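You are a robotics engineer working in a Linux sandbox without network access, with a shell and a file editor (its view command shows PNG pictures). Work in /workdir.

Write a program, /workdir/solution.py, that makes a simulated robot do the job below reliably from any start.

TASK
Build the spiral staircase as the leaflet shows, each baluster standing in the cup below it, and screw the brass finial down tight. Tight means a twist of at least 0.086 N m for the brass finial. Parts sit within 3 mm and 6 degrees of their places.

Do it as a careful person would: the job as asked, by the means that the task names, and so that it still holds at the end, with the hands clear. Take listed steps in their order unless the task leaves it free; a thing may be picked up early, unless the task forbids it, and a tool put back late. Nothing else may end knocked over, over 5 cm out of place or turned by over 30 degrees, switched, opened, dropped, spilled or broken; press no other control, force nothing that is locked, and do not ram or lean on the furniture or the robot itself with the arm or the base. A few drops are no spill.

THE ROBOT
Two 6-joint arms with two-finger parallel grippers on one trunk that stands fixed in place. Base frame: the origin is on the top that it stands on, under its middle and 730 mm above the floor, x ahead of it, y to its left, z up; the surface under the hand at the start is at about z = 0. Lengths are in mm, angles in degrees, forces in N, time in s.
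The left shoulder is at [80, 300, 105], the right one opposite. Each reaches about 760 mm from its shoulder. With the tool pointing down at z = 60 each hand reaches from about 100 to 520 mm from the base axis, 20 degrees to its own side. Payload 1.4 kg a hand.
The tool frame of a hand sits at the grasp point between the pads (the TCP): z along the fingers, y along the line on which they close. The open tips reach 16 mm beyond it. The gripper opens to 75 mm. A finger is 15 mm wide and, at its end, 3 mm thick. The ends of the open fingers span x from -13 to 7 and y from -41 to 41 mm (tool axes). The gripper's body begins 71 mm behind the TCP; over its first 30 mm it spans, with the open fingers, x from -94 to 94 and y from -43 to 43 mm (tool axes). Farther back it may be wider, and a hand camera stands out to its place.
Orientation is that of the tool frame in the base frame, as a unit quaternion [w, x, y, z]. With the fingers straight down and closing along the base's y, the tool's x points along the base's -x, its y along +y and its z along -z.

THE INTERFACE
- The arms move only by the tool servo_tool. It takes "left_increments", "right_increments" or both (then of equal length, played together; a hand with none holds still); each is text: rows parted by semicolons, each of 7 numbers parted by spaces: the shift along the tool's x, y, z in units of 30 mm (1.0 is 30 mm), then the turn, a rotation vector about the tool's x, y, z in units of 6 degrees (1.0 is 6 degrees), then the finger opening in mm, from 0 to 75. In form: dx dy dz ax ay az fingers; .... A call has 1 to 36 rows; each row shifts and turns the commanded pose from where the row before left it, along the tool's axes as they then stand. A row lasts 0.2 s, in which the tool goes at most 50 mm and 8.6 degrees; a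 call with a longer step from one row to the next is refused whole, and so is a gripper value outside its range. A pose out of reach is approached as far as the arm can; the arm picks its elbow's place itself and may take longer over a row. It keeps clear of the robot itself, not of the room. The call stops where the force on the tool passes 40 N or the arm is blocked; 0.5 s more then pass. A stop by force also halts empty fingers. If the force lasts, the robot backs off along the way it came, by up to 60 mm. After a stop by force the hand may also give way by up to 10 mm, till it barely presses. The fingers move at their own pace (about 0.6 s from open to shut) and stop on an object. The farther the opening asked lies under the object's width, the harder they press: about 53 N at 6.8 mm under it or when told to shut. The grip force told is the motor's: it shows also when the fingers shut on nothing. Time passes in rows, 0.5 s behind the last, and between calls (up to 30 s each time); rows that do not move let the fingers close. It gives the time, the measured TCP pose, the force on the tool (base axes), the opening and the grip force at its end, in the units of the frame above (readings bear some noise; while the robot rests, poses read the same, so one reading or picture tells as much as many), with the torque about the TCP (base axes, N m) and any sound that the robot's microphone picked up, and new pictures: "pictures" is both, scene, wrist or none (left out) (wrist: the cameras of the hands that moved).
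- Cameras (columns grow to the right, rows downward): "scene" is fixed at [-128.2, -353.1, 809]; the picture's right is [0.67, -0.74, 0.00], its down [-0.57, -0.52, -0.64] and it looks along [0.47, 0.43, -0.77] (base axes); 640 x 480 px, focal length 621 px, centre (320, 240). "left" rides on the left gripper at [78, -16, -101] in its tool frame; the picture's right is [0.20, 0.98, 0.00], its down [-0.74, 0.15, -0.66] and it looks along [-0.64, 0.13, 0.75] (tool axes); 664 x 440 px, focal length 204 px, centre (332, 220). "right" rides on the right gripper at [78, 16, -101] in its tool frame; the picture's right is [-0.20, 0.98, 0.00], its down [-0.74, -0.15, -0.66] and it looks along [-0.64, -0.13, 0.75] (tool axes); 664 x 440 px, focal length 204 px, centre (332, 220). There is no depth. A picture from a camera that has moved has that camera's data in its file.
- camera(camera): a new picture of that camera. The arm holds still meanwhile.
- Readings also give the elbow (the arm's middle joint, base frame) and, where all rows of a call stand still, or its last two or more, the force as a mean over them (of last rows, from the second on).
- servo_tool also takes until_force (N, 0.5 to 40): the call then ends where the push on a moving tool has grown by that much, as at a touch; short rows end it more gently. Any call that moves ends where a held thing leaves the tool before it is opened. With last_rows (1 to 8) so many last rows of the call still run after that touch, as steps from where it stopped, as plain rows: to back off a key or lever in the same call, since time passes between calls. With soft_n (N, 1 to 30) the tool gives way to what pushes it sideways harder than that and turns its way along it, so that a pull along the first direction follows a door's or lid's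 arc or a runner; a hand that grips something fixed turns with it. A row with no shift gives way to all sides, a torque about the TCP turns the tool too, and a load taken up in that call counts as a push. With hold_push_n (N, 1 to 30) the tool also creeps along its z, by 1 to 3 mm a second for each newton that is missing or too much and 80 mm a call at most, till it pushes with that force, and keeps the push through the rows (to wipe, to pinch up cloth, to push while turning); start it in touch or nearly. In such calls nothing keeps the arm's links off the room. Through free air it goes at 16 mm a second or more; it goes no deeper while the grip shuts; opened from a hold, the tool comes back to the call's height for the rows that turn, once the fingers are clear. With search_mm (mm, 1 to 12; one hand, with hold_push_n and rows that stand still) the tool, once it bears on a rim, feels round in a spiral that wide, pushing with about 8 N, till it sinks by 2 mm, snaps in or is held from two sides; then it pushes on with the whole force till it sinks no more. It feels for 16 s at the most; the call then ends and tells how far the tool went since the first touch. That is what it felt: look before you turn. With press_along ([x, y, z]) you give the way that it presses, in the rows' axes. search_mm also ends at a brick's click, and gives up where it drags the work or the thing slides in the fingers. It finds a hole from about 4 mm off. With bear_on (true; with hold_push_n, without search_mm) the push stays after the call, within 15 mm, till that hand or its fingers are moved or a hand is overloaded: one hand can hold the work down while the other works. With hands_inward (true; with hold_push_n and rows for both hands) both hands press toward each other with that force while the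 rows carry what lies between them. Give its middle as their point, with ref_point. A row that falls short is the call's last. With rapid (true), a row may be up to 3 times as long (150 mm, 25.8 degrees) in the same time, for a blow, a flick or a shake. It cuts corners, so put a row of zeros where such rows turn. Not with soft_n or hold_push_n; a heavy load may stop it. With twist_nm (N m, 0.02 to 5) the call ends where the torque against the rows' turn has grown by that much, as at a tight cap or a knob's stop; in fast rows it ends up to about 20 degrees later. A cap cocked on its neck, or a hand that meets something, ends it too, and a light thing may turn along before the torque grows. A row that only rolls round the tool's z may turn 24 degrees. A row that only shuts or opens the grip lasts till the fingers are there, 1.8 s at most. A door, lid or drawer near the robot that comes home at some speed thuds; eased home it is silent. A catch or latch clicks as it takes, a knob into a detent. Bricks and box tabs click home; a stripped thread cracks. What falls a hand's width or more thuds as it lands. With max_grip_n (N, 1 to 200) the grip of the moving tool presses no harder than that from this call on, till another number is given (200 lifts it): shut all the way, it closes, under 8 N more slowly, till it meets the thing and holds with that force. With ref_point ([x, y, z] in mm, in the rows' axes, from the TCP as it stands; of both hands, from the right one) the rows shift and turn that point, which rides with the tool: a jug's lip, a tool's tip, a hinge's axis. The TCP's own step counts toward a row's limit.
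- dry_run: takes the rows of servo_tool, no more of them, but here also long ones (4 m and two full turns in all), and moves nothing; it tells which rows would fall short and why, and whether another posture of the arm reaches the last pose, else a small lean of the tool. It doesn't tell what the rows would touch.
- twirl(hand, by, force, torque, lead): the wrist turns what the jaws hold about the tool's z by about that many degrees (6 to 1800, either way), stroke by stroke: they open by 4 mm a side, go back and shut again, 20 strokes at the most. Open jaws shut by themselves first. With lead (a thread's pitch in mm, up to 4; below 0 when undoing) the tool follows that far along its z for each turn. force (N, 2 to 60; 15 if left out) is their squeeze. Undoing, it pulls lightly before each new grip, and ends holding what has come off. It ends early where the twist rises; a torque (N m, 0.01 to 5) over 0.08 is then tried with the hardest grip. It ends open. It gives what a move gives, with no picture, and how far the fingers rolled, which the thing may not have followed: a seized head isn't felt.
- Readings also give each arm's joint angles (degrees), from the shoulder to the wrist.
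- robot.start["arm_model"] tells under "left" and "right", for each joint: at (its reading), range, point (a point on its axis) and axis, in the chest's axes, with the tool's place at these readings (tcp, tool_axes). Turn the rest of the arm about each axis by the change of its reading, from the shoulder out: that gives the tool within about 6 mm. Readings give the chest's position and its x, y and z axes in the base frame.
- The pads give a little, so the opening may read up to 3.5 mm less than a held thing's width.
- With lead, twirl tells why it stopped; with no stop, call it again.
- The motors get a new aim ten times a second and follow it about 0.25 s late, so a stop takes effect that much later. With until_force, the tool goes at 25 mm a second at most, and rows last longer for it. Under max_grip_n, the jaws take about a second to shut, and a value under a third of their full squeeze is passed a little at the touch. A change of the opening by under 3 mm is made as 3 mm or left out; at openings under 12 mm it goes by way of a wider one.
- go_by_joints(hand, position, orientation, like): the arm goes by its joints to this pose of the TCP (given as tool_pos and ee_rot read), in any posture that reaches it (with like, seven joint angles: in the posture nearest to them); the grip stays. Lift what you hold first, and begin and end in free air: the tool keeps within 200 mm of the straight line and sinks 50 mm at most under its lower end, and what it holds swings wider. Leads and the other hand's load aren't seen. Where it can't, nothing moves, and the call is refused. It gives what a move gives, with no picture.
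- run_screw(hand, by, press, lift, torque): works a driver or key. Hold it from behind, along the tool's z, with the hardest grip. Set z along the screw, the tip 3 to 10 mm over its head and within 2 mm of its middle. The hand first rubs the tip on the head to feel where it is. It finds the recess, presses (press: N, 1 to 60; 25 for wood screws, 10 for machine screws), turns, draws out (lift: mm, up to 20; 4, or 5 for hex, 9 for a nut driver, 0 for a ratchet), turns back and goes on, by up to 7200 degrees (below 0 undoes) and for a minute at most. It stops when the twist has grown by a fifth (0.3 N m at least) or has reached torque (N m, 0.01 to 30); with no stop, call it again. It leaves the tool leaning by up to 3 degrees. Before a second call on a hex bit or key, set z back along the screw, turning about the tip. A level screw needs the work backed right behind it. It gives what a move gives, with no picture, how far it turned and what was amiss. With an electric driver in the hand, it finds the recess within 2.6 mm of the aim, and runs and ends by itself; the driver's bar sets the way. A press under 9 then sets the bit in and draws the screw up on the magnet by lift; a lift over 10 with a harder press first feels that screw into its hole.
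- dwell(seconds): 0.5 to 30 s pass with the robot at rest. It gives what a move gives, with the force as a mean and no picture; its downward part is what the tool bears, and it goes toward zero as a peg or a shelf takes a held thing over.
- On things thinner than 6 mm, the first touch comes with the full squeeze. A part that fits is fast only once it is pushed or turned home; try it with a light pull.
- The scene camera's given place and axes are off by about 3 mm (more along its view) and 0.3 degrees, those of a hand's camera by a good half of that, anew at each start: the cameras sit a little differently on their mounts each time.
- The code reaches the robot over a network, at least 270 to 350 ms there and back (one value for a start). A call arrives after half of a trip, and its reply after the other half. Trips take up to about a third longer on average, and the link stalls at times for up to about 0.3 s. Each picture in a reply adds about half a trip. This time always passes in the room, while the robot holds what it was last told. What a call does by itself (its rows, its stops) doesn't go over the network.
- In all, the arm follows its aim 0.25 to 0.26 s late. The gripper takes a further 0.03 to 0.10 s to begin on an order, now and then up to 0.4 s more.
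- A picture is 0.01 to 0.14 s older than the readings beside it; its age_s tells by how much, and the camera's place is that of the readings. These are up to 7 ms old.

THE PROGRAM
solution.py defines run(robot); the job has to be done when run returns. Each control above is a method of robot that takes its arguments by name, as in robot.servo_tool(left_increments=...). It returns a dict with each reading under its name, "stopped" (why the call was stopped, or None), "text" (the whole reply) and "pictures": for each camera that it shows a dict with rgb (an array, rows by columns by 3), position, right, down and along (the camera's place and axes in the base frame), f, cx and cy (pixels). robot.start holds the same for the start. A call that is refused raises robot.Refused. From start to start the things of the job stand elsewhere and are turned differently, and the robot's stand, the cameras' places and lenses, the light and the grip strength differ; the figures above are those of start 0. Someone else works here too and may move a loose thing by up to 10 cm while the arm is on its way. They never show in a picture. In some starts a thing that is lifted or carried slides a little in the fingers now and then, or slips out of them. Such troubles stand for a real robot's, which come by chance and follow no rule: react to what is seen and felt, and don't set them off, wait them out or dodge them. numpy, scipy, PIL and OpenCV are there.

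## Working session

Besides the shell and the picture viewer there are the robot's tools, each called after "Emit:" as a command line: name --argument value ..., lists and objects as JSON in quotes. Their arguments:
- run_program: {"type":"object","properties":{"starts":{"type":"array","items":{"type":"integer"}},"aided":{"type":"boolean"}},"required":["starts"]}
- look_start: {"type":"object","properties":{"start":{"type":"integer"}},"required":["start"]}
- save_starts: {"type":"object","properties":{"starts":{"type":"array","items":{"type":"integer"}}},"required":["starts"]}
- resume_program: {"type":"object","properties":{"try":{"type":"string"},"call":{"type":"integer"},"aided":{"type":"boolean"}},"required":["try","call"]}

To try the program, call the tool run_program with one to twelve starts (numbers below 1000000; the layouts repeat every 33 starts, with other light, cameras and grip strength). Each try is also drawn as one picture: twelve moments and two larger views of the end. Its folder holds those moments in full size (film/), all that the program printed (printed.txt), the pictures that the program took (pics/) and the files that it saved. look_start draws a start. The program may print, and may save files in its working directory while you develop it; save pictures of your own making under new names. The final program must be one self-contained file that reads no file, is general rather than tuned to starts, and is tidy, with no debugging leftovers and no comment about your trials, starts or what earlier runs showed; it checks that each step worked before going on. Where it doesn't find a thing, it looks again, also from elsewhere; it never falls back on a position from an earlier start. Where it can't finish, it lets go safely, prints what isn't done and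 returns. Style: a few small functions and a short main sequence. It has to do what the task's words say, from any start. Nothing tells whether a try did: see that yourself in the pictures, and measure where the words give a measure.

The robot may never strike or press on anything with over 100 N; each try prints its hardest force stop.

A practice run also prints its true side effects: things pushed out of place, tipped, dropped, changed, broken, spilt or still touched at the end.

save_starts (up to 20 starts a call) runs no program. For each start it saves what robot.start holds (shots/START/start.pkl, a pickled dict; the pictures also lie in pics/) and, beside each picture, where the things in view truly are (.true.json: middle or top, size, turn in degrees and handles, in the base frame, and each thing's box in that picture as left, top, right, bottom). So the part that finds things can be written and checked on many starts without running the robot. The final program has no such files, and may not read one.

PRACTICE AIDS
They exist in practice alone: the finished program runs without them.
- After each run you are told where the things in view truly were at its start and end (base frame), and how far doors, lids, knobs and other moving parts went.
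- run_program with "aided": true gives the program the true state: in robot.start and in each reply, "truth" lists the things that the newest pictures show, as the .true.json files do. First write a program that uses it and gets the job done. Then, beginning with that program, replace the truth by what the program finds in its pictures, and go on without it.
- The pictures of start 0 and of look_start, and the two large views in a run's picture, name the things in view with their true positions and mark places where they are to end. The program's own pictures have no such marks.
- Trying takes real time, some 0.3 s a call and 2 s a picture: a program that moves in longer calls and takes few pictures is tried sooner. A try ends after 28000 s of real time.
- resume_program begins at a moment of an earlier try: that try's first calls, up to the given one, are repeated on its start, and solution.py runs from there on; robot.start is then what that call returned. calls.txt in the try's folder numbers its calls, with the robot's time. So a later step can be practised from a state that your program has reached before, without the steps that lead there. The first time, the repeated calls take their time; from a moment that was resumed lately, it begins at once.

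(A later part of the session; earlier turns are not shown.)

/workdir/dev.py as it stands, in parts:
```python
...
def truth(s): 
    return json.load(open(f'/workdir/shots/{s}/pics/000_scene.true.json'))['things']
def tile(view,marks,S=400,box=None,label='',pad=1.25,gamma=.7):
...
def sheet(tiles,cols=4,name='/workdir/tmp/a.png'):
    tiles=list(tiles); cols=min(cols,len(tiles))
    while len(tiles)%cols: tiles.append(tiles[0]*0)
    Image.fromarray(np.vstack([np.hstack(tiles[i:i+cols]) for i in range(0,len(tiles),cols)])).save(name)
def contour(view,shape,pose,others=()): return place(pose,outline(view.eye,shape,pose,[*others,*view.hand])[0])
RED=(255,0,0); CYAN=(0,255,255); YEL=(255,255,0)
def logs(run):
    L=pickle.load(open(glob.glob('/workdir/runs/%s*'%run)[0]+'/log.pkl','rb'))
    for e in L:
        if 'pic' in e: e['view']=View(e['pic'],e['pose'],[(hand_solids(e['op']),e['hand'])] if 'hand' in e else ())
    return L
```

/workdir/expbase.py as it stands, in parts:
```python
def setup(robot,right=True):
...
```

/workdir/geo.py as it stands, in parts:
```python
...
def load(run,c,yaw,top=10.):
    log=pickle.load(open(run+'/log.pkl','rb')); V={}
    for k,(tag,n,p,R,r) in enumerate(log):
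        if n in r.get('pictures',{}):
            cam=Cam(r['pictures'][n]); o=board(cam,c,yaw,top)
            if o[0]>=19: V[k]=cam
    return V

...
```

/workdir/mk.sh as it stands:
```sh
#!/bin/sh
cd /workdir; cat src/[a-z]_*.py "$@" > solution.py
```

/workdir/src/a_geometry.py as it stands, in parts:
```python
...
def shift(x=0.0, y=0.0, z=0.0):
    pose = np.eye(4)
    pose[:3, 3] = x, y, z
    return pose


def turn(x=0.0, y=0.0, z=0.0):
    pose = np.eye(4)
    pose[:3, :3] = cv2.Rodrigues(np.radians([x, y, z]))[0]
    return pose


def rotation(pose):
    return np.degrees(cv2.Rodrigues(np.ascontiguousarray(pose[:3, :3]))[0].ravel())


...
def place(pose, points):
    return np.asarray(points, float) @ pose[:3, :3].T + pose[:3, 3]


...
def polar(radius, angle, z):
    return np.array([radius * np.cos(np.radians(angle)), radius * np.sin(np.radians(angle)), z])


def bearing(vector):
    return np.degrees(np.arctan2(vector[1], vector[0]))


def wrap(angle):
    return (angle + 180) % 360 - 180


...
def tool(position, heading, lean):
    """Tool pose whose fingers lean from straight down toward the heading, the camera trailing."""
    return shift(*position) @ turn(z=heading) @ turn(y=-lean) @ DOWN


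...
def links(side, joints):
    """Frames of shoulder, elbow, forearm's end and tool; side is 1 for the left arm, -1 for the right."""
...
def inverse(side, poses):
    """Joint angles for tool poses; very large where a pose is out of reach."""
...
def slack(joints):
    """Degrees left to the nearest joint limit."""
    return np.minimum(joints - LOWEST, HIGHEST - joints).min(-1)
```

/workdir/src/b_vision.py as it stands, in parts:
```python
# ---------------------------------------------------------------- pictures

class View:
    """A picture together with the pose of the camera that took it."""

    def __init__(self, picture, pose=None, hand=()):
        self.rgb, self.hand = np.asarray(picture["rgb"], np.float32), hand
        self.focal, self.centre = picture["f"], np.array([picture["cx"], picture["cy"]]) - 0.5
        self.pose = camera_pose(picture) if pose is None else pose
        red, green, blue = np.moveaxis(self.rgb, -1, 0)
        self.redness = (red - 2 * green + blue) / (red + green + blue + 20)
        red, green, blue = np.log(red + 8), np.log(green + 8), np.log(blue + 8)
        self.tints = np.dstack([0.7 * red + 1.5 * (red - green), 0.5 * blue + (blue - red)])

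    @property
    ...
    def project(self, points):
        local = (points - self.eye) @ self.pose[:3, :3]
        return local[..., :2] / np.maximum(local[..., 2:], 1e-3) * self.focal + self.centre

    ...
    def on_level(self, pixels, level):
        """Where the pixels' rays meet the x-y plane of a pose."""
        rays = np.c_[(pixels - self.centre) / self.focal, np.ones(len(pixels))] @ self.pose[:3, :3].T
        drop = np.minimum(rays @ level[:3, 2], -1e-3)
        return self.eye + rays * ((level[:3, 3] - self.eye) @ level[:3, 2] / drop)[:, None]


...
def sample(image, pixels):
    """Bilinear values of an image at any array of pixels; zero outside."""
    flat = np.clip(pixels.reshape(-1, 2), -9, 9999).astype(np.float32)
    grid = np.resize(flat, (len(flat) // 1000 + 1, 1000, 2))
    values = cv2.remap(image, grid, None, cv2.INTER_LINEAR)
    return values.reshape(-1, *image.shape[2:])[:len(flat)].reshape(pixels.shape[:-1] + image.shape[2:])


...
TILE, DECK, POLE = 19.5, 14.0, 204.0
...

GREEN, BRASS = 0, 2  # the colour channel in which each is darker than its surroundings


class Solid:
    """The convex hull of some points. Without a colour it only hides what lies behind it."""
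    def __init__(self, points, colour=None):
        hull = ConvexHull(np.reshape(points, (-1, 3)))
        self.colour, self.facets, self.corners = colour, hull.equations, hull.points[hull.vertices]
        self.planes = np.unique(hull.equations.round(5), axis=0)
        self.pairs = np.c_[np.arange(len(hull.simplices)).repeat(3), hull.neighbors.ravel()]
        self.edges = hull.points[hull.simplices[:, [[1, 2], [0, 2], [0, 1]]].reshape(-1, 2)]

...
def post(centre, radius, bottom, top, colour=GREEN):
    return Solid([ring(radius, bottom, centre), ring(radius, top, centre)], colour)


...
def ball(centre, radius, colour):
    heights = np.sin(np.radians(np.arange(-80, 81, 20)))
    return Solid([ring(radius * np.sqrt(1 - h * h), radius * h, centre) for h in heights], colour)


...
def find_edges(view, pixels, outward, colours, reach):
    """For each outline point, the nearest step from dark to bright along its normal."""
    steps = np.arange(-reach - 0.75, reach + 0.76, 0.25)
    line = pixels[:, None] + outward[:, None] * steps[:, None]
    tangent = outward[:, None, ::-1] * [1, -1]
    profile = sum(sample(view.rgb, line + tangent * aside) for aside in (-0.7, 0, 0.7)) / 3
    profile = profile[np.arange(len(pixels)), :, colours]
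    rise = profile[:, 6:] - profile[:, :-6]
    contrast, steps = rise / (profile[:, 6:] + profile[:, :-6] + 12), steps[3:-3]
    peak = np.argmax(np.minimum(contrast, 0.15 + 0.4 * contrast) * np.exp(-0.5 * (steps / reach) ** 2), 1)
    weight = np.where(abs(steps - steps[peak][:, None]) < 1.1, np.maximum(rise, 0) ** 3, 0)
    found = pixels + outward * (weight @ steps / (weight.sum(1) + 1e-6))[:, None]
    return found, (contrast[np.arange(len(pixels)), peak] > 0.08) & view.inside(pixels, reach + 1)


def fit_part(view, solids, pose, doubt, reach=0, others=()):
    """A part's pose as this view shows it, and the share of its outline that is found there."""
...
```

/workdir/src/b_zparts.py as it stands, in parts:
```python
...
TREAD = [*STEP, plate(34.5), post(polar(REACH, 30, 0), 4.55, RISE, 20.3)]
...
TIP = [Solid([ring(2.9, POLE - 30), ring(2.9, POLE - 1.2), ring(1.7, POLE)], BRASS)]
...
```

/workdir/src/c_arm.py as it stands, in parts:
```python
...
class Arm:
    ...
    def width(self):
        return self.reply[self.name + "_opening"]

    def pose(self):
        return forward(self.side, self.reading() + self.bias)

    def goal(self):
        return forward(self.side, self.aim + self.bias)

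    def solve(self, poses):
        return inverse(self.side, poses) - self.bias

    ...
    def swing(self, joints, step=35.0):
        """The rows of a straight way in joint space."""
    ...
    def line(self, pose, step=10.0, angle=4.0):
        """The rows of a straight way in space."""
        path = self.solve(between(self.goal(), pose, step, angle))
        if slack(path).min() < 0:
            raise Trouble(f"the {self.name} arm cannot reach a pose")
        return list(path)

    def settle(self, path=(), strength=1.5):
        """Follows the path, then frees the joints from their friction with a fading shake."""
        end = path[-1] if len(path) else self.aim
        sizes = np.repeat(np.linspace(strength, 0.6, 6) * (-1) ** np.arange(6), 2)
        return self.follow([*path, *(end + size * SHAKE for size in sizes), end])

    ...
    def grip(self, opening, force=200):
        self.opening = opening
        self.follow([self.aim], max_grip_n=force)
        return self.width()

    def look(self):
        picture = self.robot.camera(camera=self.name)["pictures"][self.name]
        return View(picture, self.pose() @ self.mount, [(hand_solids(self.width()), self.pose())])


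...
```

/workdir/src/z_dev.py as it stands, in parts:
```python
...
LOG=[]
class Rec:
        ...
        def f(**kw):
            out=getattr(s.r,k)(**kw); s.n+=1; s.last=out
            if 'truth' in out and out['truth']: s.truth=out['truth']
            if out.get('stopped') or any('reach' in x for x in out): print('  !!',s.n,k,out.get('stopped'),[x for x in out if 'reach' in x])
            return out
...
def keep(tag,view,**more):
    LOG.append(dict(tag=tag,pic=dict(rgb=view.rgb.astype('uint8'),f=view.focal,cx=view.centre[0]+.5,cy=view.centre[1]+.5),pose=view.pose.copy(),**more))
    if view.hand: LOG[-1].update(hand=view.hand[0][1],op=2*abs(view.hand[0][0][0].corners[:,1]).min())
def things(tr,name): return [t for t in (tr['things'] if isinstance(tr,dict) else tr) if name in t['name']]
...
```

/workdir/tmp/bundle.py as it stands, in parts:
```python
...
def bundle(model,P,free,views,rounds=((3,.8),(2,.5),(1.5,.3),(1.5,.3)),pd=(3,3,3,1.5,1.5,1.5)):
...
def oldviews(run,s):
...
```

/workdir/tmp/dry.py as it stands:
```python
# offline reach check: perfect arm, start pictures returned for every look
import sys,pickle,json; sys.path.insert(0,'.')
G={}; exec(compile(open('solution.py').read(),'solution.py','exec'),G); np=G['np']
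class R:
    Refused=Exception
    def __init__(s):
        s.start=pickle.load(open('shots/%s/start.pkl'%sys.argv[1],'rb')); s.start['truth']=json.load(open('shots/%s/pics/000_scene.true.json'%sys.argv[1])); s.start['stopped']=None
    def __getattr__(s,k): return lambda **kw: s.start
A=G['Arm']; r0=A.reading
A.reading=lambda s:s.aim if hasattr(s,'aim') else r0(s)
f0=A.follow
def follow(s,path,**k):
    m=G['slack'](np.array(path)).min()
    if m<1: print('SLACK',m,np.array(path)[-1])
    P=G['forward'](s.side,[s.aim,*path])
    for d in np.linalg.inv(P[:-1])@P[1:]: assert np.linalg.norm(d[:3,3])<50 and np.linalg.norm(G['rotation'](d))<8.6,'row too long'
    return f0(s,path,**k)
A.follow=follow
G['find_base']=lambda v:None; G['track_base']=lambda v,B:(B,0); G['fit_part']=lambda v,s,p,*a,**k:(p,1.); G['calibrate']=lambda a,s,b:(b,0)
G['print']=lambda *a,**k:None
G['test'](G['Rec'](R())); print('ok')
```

View /workdir/tmp/a.png

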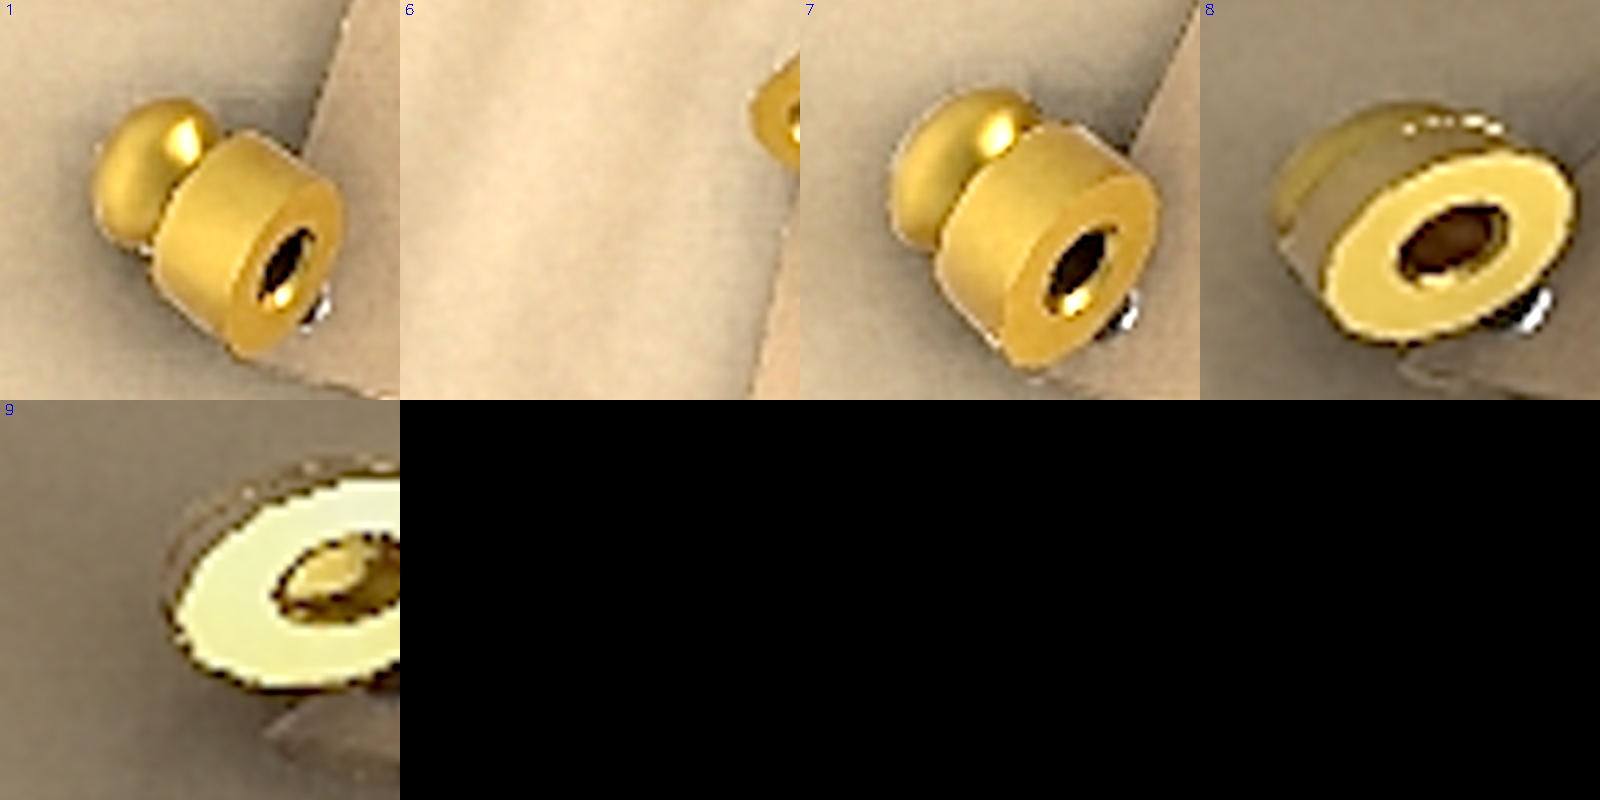

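```bash
cd /workdir; sed -i 's/hull = ConvexHull(np.reshape(points, (-1, 3)))/hull = ConvexHull(np.vstack([np.reshape(group, (-1, 3)) for group in points]))/' src/b_vision.py
python3 - <<'E'
exec(open('dev.py').read()); exec(open('tmp/bundle.py').read())
V,B0=oldviews('006',1)
def model(P): return [post((0,0,0),P['r'],0,P['h'],BRASS),ball((0,0,P['z']),P['b'],BRASS)]
P=dict(r=9,h=14,z=26,b=8)
T0=shift(236,627,11)@turn(z=82)@turn(y=111)@shift(z=-17)
views=[]
for k in (1,7,8):
    T,s=fit_part(V[k],model(P),T0,[3,3,3,3,3,3],12); print(k,s,(inv(T0)@T)[:3,3]); views.append([V[k],T,[]])
P=bundle(model,P,['h','z','b'],views,pd=(3,3,3,2,2,2))
sheet([tile(v,[(contour(v,model(P),T),RED)]) for v,T,_ in views])
for r in (290,340,400):
  for lean in (45,60,75,85):
    h=np.arange(-120,121,2)
    ok=slack(inverse(1,[tool([60+r,300,222],a,lean) for a in h]))>3
    print(r,lean,h[ok].min(),h[ok].max(),ok.sum()*2)
E
```

```text
1 0.717948717948718 [-0.88  3.37  1.22]
7 0.631578947368421 [-0.94  1.01  1.25]
8 0.59375 [-4.21  2.08 -0.57]
med 0.215 halo [-0.02  0.01  0.05]
h=14.70(0.21) z=24.54(0.35) b=7.46(0.11)
290 45 -64 64 130
290 60 -62 62 126
290 75 -60 60 122
290 85 -56 56 114
340 45 -66 66 134
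340 60 -66 66 134
340 75 -64 64 130
340 85 -62 62 126
400 45 -64 64 130
400 60 -68 68 138
400 75 -68 68 138
400 85 -66 66 134
```

View /workdir/tmp/a.png

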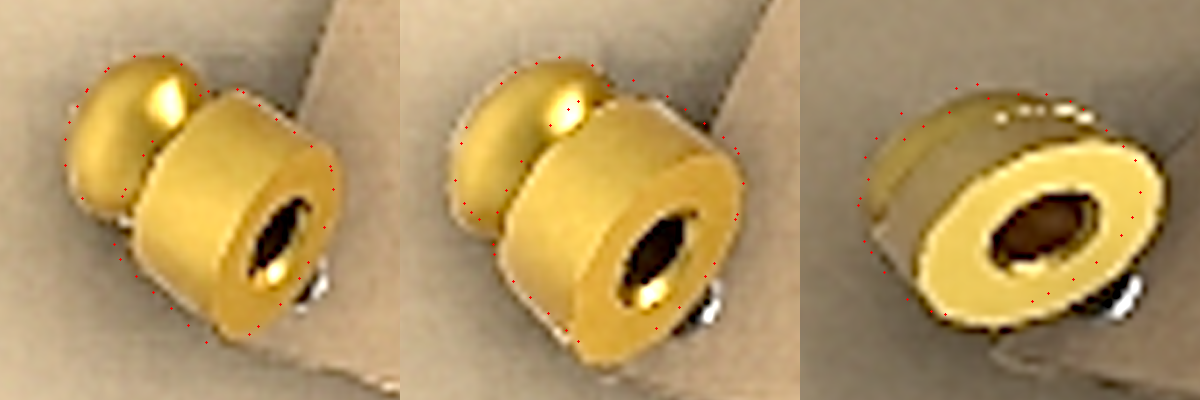

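```bash
cd /workdir; python3 - <<'E'
exec(open('dev.py').read())
for s in range(33):
    T=truth(s); f=[t for t in T if 'finial' in t['name']][0]; c=np.array(f['centre'])
    out=bearing(c-[60,300,0]); body=c+polar(70,f['yaw'],0)
    near=sorted((round(norm((np.array(t['centre'])-body)[:2])),t['name'][-6:]) for t in T if t is not f)[:3]
    print(s,'r %.0f'%norm((c-[60,300,0])[:2]),'rel %.0f'%wrap(f['yaw']-out),f['tilt'],near)
E
```

```text
0 r 194 rel -68 115 [(37, 'sleeve'), (87, 'l post'), (137, 'r base')]
1 r 371 rel 20 111 [(136, ' tread'), (178, 'anding'), (276, 'sleeve')]
2 r 315 rel -42 93 [(116, ' tread'), (142, 'anding'), (188, 'sleeve')]
3 r 179 rel 136 93 [(24, ' tread'), (151, ' tread'), (162, 'l post')]
4 r 446 rel 46 93 [(149, ' tread'), (193, 'r base'), (218, ' tread')]
5 r 377 rel 128 93 [(128, ' tread'), (208, 'sleeve'), (222, ' tread')]
6 r 395 rel 15 93 [(64, ' tread'), (65, ' tread'), (116, ' tread')]
7 r 263 rel 158 93 [(36, ' tread'), (182, 'anding'), (191, 'sleeve')]
8 r 206 rel 63 98 [(81, 'anding'), (246, ' tread'), (263, 'sleeve')]
9 r 334 rel -172 93 [(48, ' tread'), (114, 'l post'), (135, 'sleeve')]
10 r 306 rel -49 93 [(162, ' tread'), (163, ' tread'), (203, 'l post')]
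11 r 253 rel 105 93 [(138, 'anding'), (216, 'sleeve'), (222, ' tread')]
12 r 338 rel -64 93 [(107, ' tread'), (195, ' tread'), (199, ' tread')]
13 r 204 rel 172 93 [(136, 'sleeve'), (142, ' tread'), (164, 'l post')]
14 r 344 rel -93 93 [(49, ' tread'), (149, ' tread'), (164, 'l post')]
15 r 243 rel -75 115 [(57, 'sleeve'), (96, 'l post'), (128, 'r base')]
16 r 158 rel 79 93 [(59, ' tread'), (129, 'anding'), (150, 'sleeve')]
17 r 141 rel 164 93 [(147, 'sleeve'), (180, 'l post'), (250, ' tread')]
18 r 337 rel 10 93 [(47, ' tread'), (96, ' tread'), (116, 'r base')]
19 r 325 rel 167 104 [(37, 'l post'), (40, 'sleeve'), (68, ' tread')]
20 r 112 rel 26 93 [(84, ' tread'), (146, 'sleeve'), (152, ' tread')]
21 r 155 rel 170 93 [(170, 'sleeve'), (178, ' tread'), (210, 'l post')]
22 r 309 rel 162 93 [(49, ' tread'), (78, 'l post'), (87, 'sleeve')]
23 r 170 rel 65 93 [(64, 'sleeve'), (114, 'l post'), (178, 'r base')]
24 r 160 rel 142 93 [(130, ' tread'), (144, 'sleeve'), (148, ' tread')]
25 r 359 rel 35 93 [(106, ' tread'), (108, ' tread'), (131, ' tread')]
26 r 173 rel 45 93 [(200, ' tread'), (314, 'sleeve'), (320, 'r base')]
27 r 112 rel 131 93 [(99, 'l post'), (104, 'sleeve'), (151, ' tread')]
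28 r 234 rel -86 115 [(43, 'sleeve'), (90, 'l post'), (133, ' tread')]
29 r 453 rel -154 93 [(8, ' tread'), (102, 'l post'), (134, ' tread')]
30 r 124 rel -66 93 [(35, 'sleeve'), (92, ' tread'), (143, 'r base')]
31 r 473 rel -144 93 [(132, 'l post'), (137, ' tread'), (178, ' tread')]
32 r 340 rel 114 93 [(137, 'anding'), (166, ' tread'), (194, 'sleeve')]
```

```bash
cd /workdir; cat >> src/b_zparts.py <<'E'
FINIAL = [post((0, 0, 0), 9, 0, 14.5, BRASS), ball((0, 0, 26), 7.8, BRASS)]


E
cat > exp8.py <<'E'
def test(robot):
    L,R,base=setup(robot)
    t=things(robot.start['truth'],'finial')[0]
    part=shift(*t['centre'])@turn(z=t['yaw'])@turn(y=t['tilt'])@shift(z=-17)
    G=tool([0,0,9],0,75)@shift(z=-6)
    L.opening=45
    c=np.array(t['centre'])
    for p,h,l in (((0,0,110),t['yaw']-60,15),((0,0,60),t['yaw']-110,15)):
        L.settle(L.swing(L.solve(tool(c+p,h,l)))); v=L.look(); keep('fin',v,T=part)
    for h in (70,25):
        L.settle(L.swing(L.solve(shift(z=h)@part@G))); v=L.look(); T,sh=fit_part(v,FINIAL,part,[3,3,3,1,1,2],12); keep('pick',v,T=T); print((inv(part)@T)[:3,3],sh)
    part=shift(*(v.on_level(v.project(place(T,[[0,0,12]])),shift(z=9))[0]-place(part,[0,0,12])))@part; print(part[:3,3])
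    L.settle(L.line(shift(z=3)@part@G,3)); held=inv(L.pose())@part; keep('down',L.look(),T=part)
    print('err',(L.pose()-L.goal())[:3,3],'width',L.grip(0,30))
    L.follow(L.line(shift(z=120)@L.goal()))
    v=L.look(); T,sh=fit_part(v,FINIAL,L.pose()@held,[3,3,3,1,1,1],8); keep('held',v,T=T); held=inv(L.pose())@T
    print('in hand',(G@held)[:3,3],rotation(G@held),sh,L.width())
    out=bearing(base[:3,3]-[60,300,0]); P=place(base,[0,0,POLE])
    top=lambda h,a=0: shift(*P)@shift(z=h)@turn(z=out+a)
    L.follow(L.swing(L.solve(shift(z=50)@top(10)@G))); L.settle(L.line(top(14)@G))
    for p,h,l in (((-28,-235,17),15,45),((-28,-160,17),40,50),((10,-110,10),50,60)):
        R.settle(R.swing(R.solve(tool(P+p,h,l)))); keep('r',R.look(),T=L.pose()@held,B=base,other=L.pose())
    keep('l',L.look(),T=L.pose()@held,B=base)
    LOG.append(dict(tag='state',base=base,held=held,arms=[(a.bias,a.mount,a.aim,a.opening) for a in (L,R)],n=robot.n)); print('calls',robot.n)
E
./mk.sh expbase.py exp8.py; python3 tmp/dry.py 26
```

```text
Traceback (most recent call last):
  File "/workdir/tmp/dry.py", line 21, in <module>
    G['test'](G['Rec'](R())); print('ok')
    ~~~~~~~~~^^^^^^^^^^^^^^^
  File "solution.py", line 614, in test
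    L.follow(L.line(shift(z=120)@L.goal()))
             ~~~~~~^^^^^^^^^^^^^^^^^^^^^^^
  File "solution.py", line 508, in line
    raise Trouble(f"the {self.name} arm cannot reach a pose")
Trouble: the left arm cannot reach a pose
```

```bash
cd /workdir; sed -i 's/L.follow(L.line(shift(z=120)@L.goal()))/L.follow(L.line(shift(z=50)@L.goal())); L.settle(L.swing(L.solve(tool([230,300,220],0,60))))/' exp8.py; ./mk.sh expbase.py exp8.py; python3 tmp/dry.py 26
```

```text
ok
```

Emit:
run_program --starts '[26]' --aided true

```text
start 26: the program ran to its end; ended at 109 s after 47 calls; force stops 0; side effects: none; picture: runs/014_start26/film.png
truly, at the start (base frame, mm): tiled stair base middle [304.0, 113.0, 109.0], turned -167.0 degrees; stair tread middle [220.0, -32.0, 42.0], turned -90.0 degrees; stair tread middle [153.0, -132.0, 36.0], turned 105.0 degrees; stair tread middle [102.0, 5.0, 35.0], turned 130.0 degrees; stair tread middle [303.0, -116.0, 42.0], turned -99.0 degrees; stair tread middle [404.0, -32.0, 42.0], turned -90.0 degrees; stair tread middle [424.0, -140.0, 41.0], turned 13.0 degrees; stair tread middle [399.0, 297.0, 35.0], turned -104.0 degrees; stair landing middle [66.0, 143.0, 33.0], turned 88.0 degrees; pole sleeve middle [192.0, 120.0, 33.0], turned -90.0 degrees; newel post middle [192.0, 70.0, 39.0], turned -90.0 degrees; brass finial middle [221.0, 364.0, 9.0], turned 67.0 degrees; glazed side panel middle [383.0, -294.0, 45.0], turned -90.0 degrees; glazed side panel middle [421.0, -294.0, 45.0], turned -90.0 degrees; glazed roof panel middle [302.0, -282.0, 9.0], turned -90.0 degrees; staircase leaflet middle [570.0, 193.0, 133.0], turned -91.0 degrees
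truly, at the end (base frame, mm): tiled stair base middle [304.0, 113.0, 109.0], turned -167.0 degrees; stair tread middle [220.0, -32.0, 42.0], turned -90.0 degrees; stair tread middle [153.0, -132.0, 36.0], turned 105.0 degrees; stair tread middle [102.0, 5.0, 35.0], turned 130.0 degrees; stair tread middle [303.0, -116.0, 42.0], turned -99.0 degrees; stair tread middle [404.0, -32.0, 42.0], turned -90.0 degrees; stair tread middle [424.0, -140.0, 41.0], turned 13.0 degrees; stair tread middle [399.0, 297.0, 35.0], turned -104.0 degrees; stair landing middle [66.0, 143.0, 33.0], turned 88.0 degrees; pole sleeve middle [192.0, 120.0, 33.0], turned -90.0 degrees; newel post middle [192.0, 70.0, 39.0], turned -90.0 degrees; brass finial middle [221.0, 364.0, 9.0], turned 67.0 degrees; staircase leaflet middle [570.0, 193.0, 133.0], turned -91.0 degrees; glazed side panel middle [383.0, -294.0, 45.0], turned -90.0 degrees; glazed roof panel middle [302.0, -282.0, 9.0], turned -90.0 degrees; glazed side panel middle [421.0, -294.0, 45.0], turned -90.0 degrees
base [300.66 109.34] -167.77347273423663 true [304. 113.] err [0.14 0.2  0.28 0.28 0.19 0.37 0.15 0.2 ] 
bias [ 1.   -0.04  0.13  1.15  1.94  0.95] [ 0.4  -0.02  0.83  2.33  1.05 -0.81]
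  !! 29 servo_tool stopped in row 18 (left hand): the arm was blocked (forearm on something outside); the commanded pose is now the measured one []
[ 2.09 -1.22 -7.71] 0.4772727272727273
  !! 31 servo_tool stopped in row 3 (left hand): the arm was blocked; the commanded pose is now the measured one []
[ 8.   13.   -7.72] 0.23255813953488372
[198.04 343.57   9.63]
  !! 33 servo_tool stopped in row 23 (left hand): the arm was blocked (forearm on something outside); the commanded pose is now the measured one []
err [0. 0. 0.] width 0.0
in hand [69.39 20.34 21.21] [-12.32   2.85   3.64] 0.0 0.0
calls 47
real s 69
```

View /workdir/runs/014_start26/film.png

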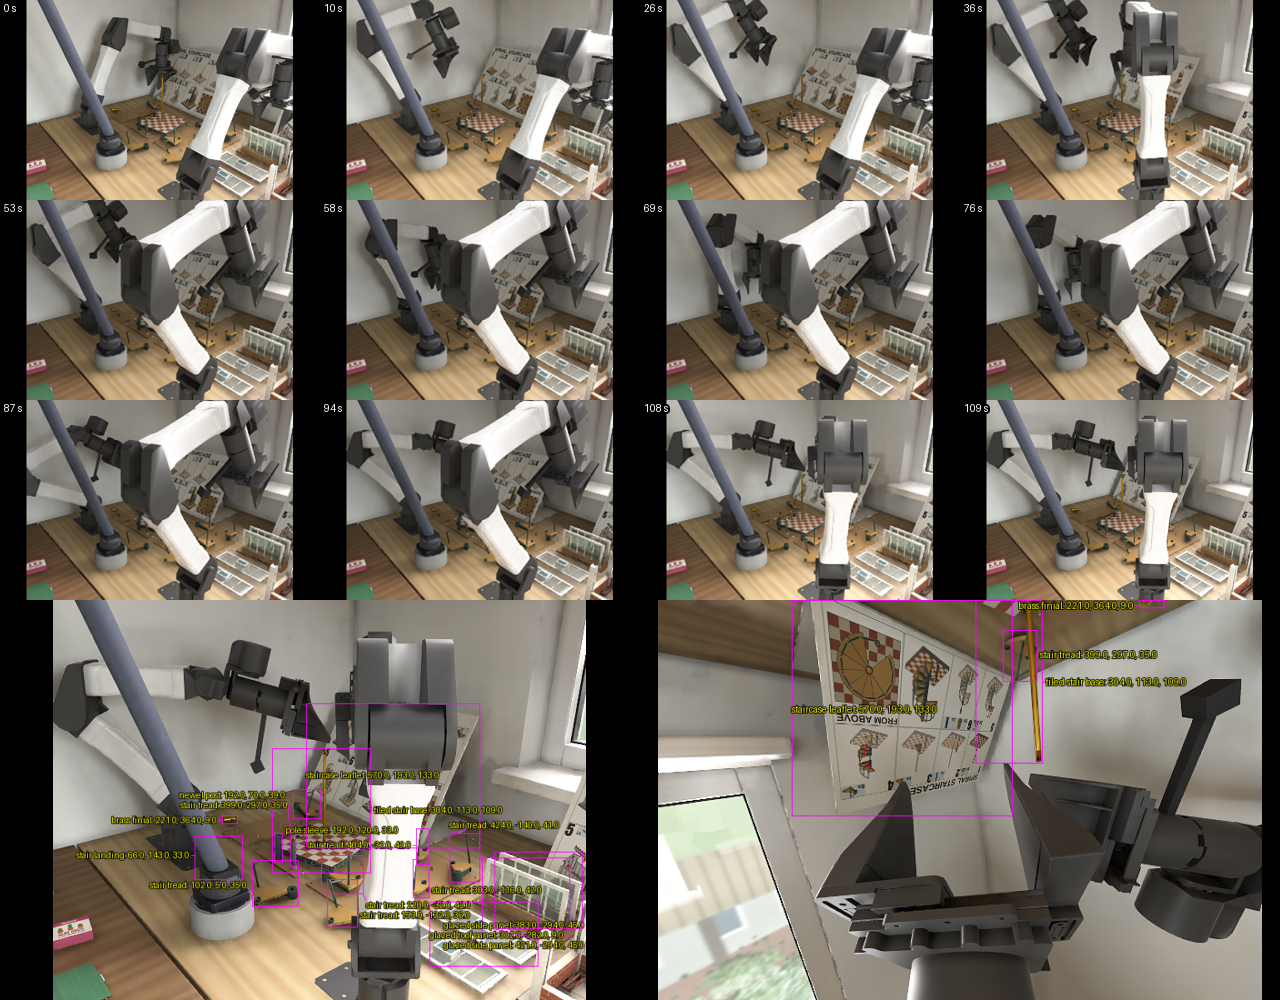

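```bash
cd /workdir; sed -n 25,36p runs/014*/calls.txt | cut -c1-200; python3 - <<'E'
exec(open('dev.py').read())
L=logs('014')
for e in L:
    if e['tag'] in('pick','down'):
        q=inverse(1,e['hand']); print(q,[f[:3,3] for f in links(1,q)])
V=[e for e in L if e['tag'] in ('fin','pick','down')]
sheet([np.ascontiguousarray(e['view'].rgb.astype('uint8')[::-1,::-1]) for e in V],2)
E
```

```text
25 58.0 s servo_tool
26 58.5 s camera
27 63.6 s servo_tool
28 64.0 s camera
29 68.5 s servo_tool
30 68.8 s camera
31 70.3 s servo_tool
32 70.6 s camera
33 76.0 s servo_tool
34 76.3 s camera
35 79.3 s servo_tool
36 81.1 s servo_tool
[-28.7   -7.64 120.13  86.35  79.94  23.25] [array([ 77.54, 309.6 , 105.  ]), array([ 46.76, 292.75, 366.66]), array([265.45, 412.47, 328.37]), array([187.55, 317.2 , 119.3 ])]
[-28.5   -7.04 121.03  84.65  80.24  22.95] [array([ 77.58, 309.54, 105.  ]), array([ 49.14, 294.1 , 367.01]), array([267.29, 412.54, 322.21]), array([189.05, 318.73, 112.52])]
[-28.7   -8.74 125.83  74.55  80.14  24.55] [array([ 77.54, 309.6 , 105.  ]), array([ 42.36, 290.34, 365.93]), array([257.65, 408.2 , 307.77]), array([204.04, 325.83,  85.98])]
```

View /workdir/tmp/a.png

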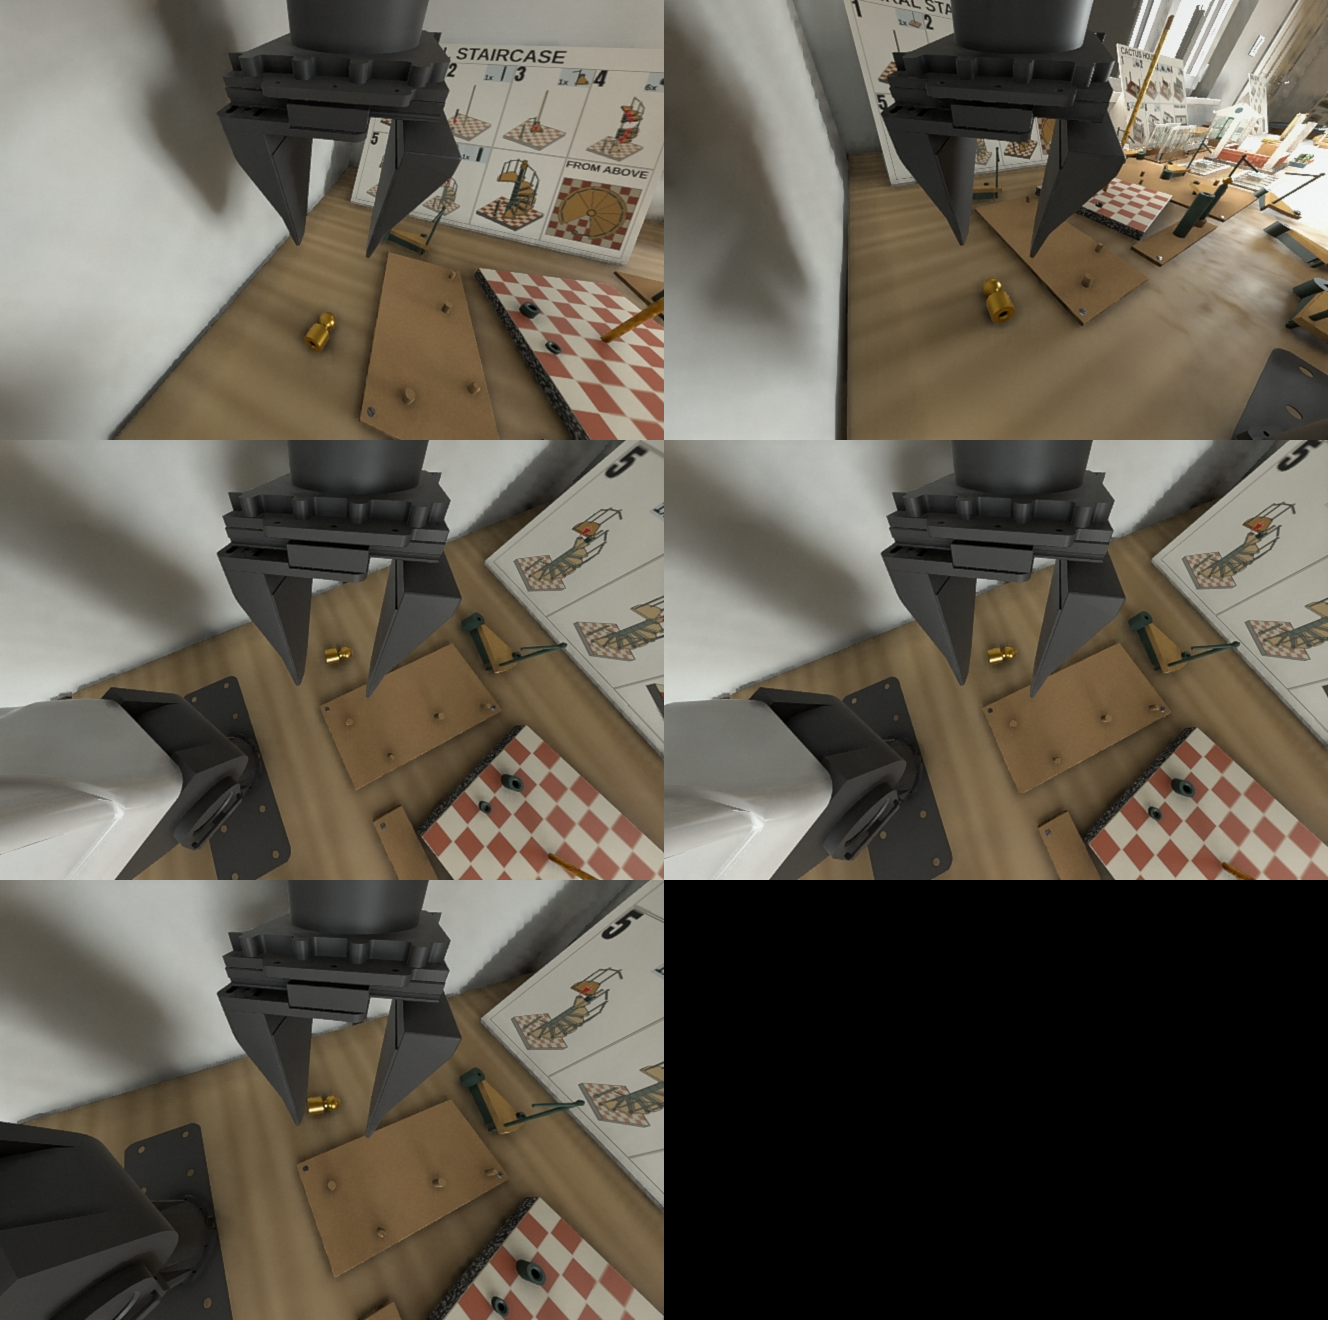

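```bash
cd /workdir; cat >> dev.py <<'E'
def ortho(view,x0=-100,x1=750,y0=-400,y1=850,res=1.,z=0):
    X,Y=np.meshgrid(np.arange(x1,x0,-res),np.arange(y1,y0,-res),indexing='ij'); P=np.dstack([X,Y,0*X+z]); u=view.project(P)
    im=sample(view.rgb,u); im[((P-view.eye)@view.pose[:3,2]<10)]=0; im=np.ascontiguousarray(im.astype('uint8'))
    for x in range(int(np.ceil(x0/100))*100,x1,100): cv2.line(im,(0,int((x1-x)/res)),(9999,int((x1-x)/res)),(0,255,255),1); cv2.putText(im,str(x),(2,int((x1-x)/res)-2),0,.4,(255,0,0),1)
    for y in range(int(np.ceil(y0/100))*100,y1,100): cv2.line(im,(int((y1-y)/res),0),(int((y1-y)/res),9999),(0,255,255),1); cv2.putText(im,str(y),(int((y1-y)/res)+2,12),0,.4,(255,0,0),1)
    return im
E
python3 - <<'E'
exec(open('dev.py').read())
L=logs('014')
V=[e['view'] for e in L if e['tag'] in ('fin','pick')]
st=pickle.load(open('shots/26/start.pkl','rb'))
sheet([ortho(v,-50,700,-200,550) for v in [V[0],V[2],View(st['pictures']['scene']),View(st['pictures']['left'])]],2)
E
```

```text
(no output)
```

View /workdir/tmp/a.png

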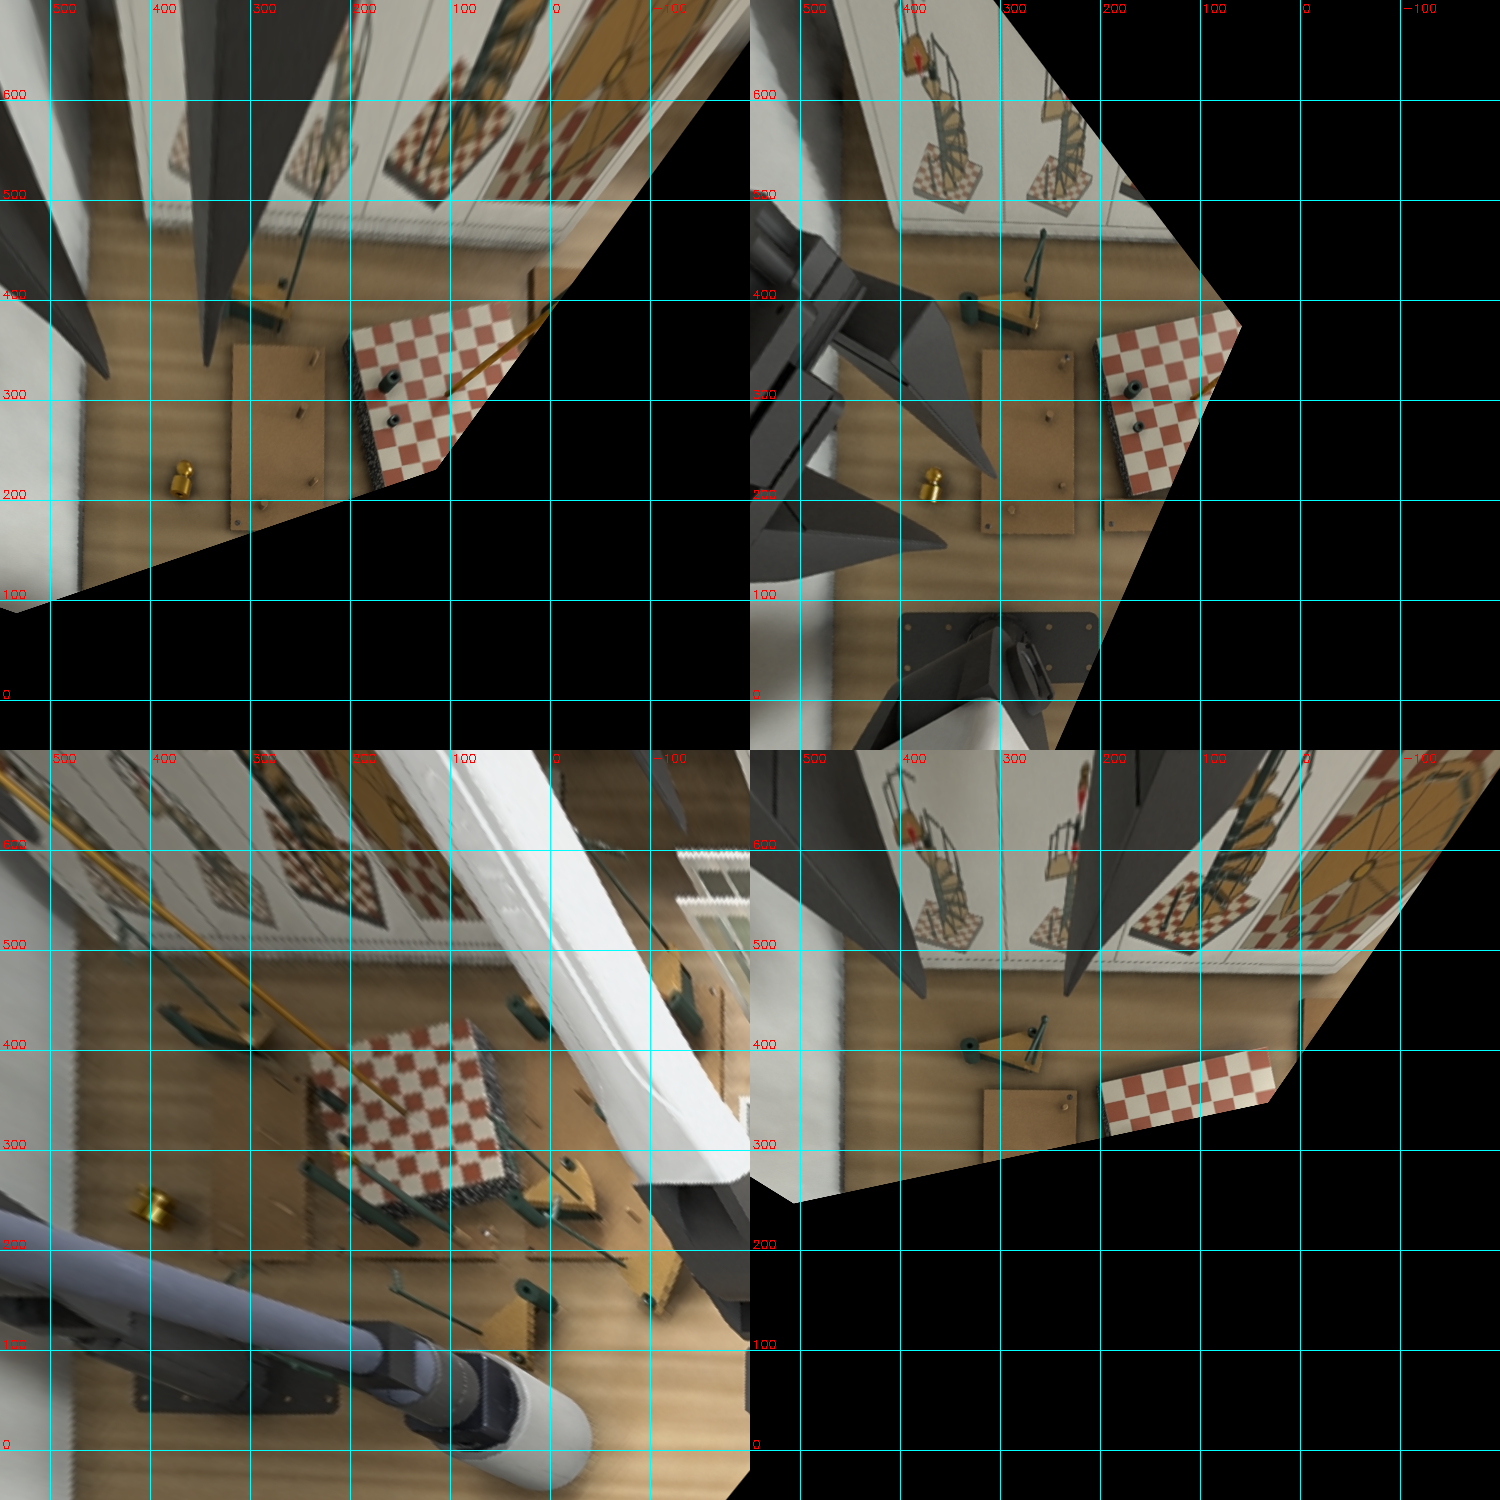

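```bash
cd /workdir
python3 - <<'E'
exec(open('dev.py').read())
L=logs('014')
E=[e for e in L if e['tag'] in ('fin','pick','down')]
T0=E[0]['T']; tl=[]
V6,_=None,None
for e in E[:3]+E[4:]:
    v=e['view']; c=place(T0,[[0,0,17]]); u=v.project(c)[0]; w=75*204/((c[0]-v.eye)@v.pose[:3,2]); b=(u[0]-w/2,u[1]-w/2,w)
    tl.append(tile(v,[],360,box=b))
    r,g,bl=np.moveaxis(v.rgb,-1,0); import copy; v2=copy.copy(v); v2.rgb=np.dstack([255*(bl+4)/(r+g+8)]*3); tl.append(tile(v2,[],360,box=b,gamma=1))
sheet(tl,4)
E
```

```text
(no output)
```

View /workdir/tmp/a.png

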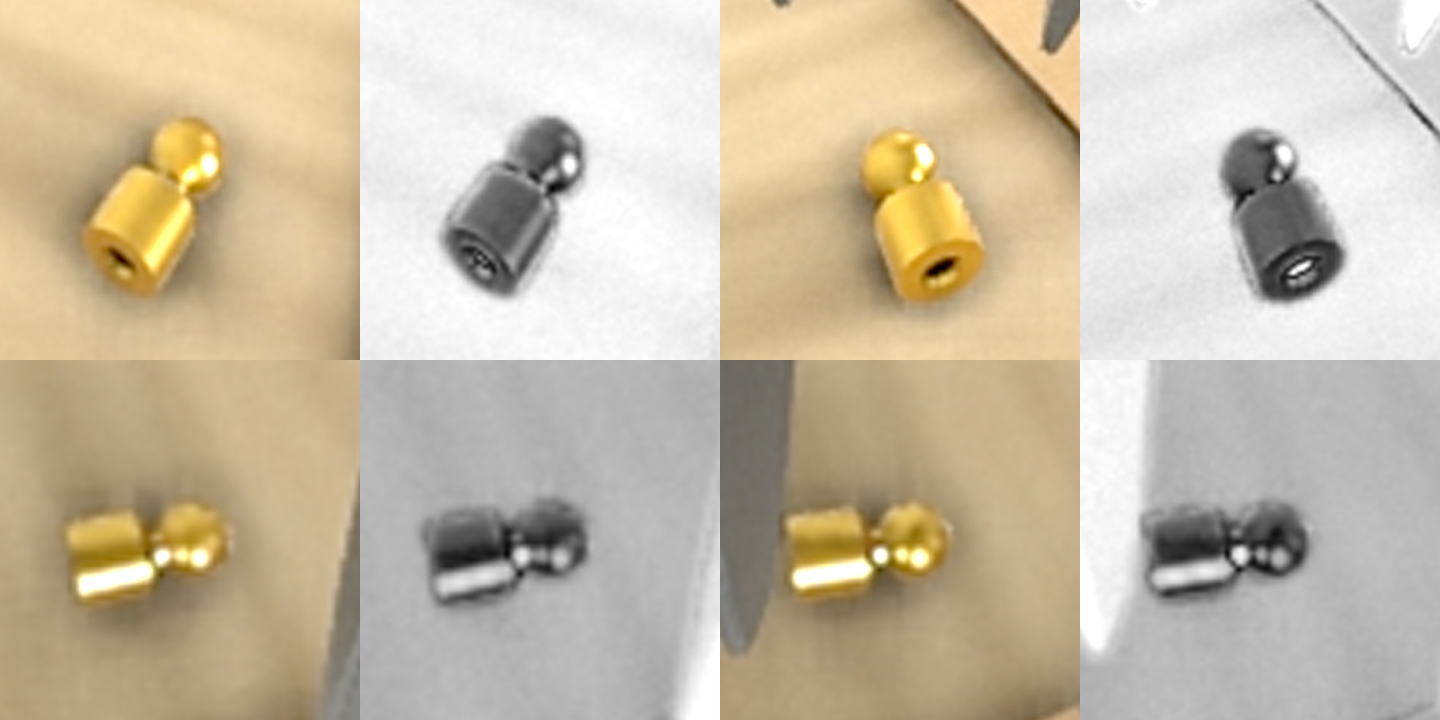

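```bash
cd /workdir; python3 - <<'E'
import re
s=open('src/b_vision.py').read()
s=s.replace("""        red, green, blue = np.log(red + 8), np.log(green + 8), np.log(blue + 8)
        self.tints = np.dstack([0.7 * red + 1.5 * (red - green), 0.5 * blue + (blue - red)])
""","""        self.shades = np.dstack([red, 255 * (blue + 4) / (red + green + 8)])
        self.tints = np.log(self.shades + 8) * np.float32([0.7, 1.3])
        self.tints[..., GREEN] += 1.5 * np.log((red + 8) / (green + 8))
""")
s=s.replace("GREEN, BRASS = 0, 2  # the colour channel in which each is darker than its surroundings\n\n\n","")
s=s.replace("# ---------------------------------------------------------------- pictures\n\n","# ---------------------------------------------------------------- pictures\n\nGREEN, BRASS = 0, 1  # the shade in which each is darker than its surroundings\n\n\n")
s=s.replace("sum(sample(view.rgb, line","sum(sample(view.shades, line")
open('src/b_vision.py','w').write(s)
E
python3 - <<'E'
exec(open('dev.py').read()); exec(open('tmp/bundle.py').read())
L=logs('014')
E=[e for e in L if e['tag'] in ('fin','pick')]
def model(P): return [post((0,0,0),P['r'],0,P['h'],BRASS),ball((0,0,34-P['b']),P['b'],BRASS),post((0,0,0),P['n'],P['h'],22,BRASS)]
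P=dict(r=9,h=16,b=7.5,n=4)
views=[]
for e in E:
    T,s=fit_part(e['view'],model(P),E[0]['T'],[3,3,3,3,3,3],12); print(s,T[:3,3]-E[0]['T'][:3,3]); views.append([e['view'],T,[]])
P=bundle(model,P,['h','r','b','n'],views,pd=(3,3,3,2,2,2))
sheet([tile(v,[(contour(v,model(P),T),RED)]) for v,T,_ in views])
for e in logs('013'):
    if 'P' in e:
        v=e['view']; P_,s=fit_part(v,TIP,e['B'],[4,4,4,.01,.01,.01],10,[(TREAD,e['T'])]); print(e['tag'],round(s,2),v.project(place(P_,[0,0,POLE]))-v.project(place(e['P'],[0,0,POLE])))
E
```

```text
0.4418604651162791 [-9.16  8.96 -0.69]
0.3023255813953488 [ 2.11  5.51 -1.68]
0.35714285714285715 [-14.62  -6.51  -3.04]
0.37209302325581395 [-1.32 -7.38 -2.54]
med 0.179 halo [ 0.04 -0.03  0.23 -0.31]
h=16.66(0.27) r=9.12(0.12) b=8.04(0.15) n=4.00(1.11)
topl 0.8 [-0.21 -0.92]
topr 0.68 [-0.23  0.3 ]
topl 0.75 [-0.28 -0.82]
topr 0.76 [0.62 3.15]
topl 0.83 [-0.18 -0.27]
topr 0.79 [-0.12 -0.32]
onl 0.95 [  0.61 -17.95]
onr 0.88 [-0.97 -2.95]
```

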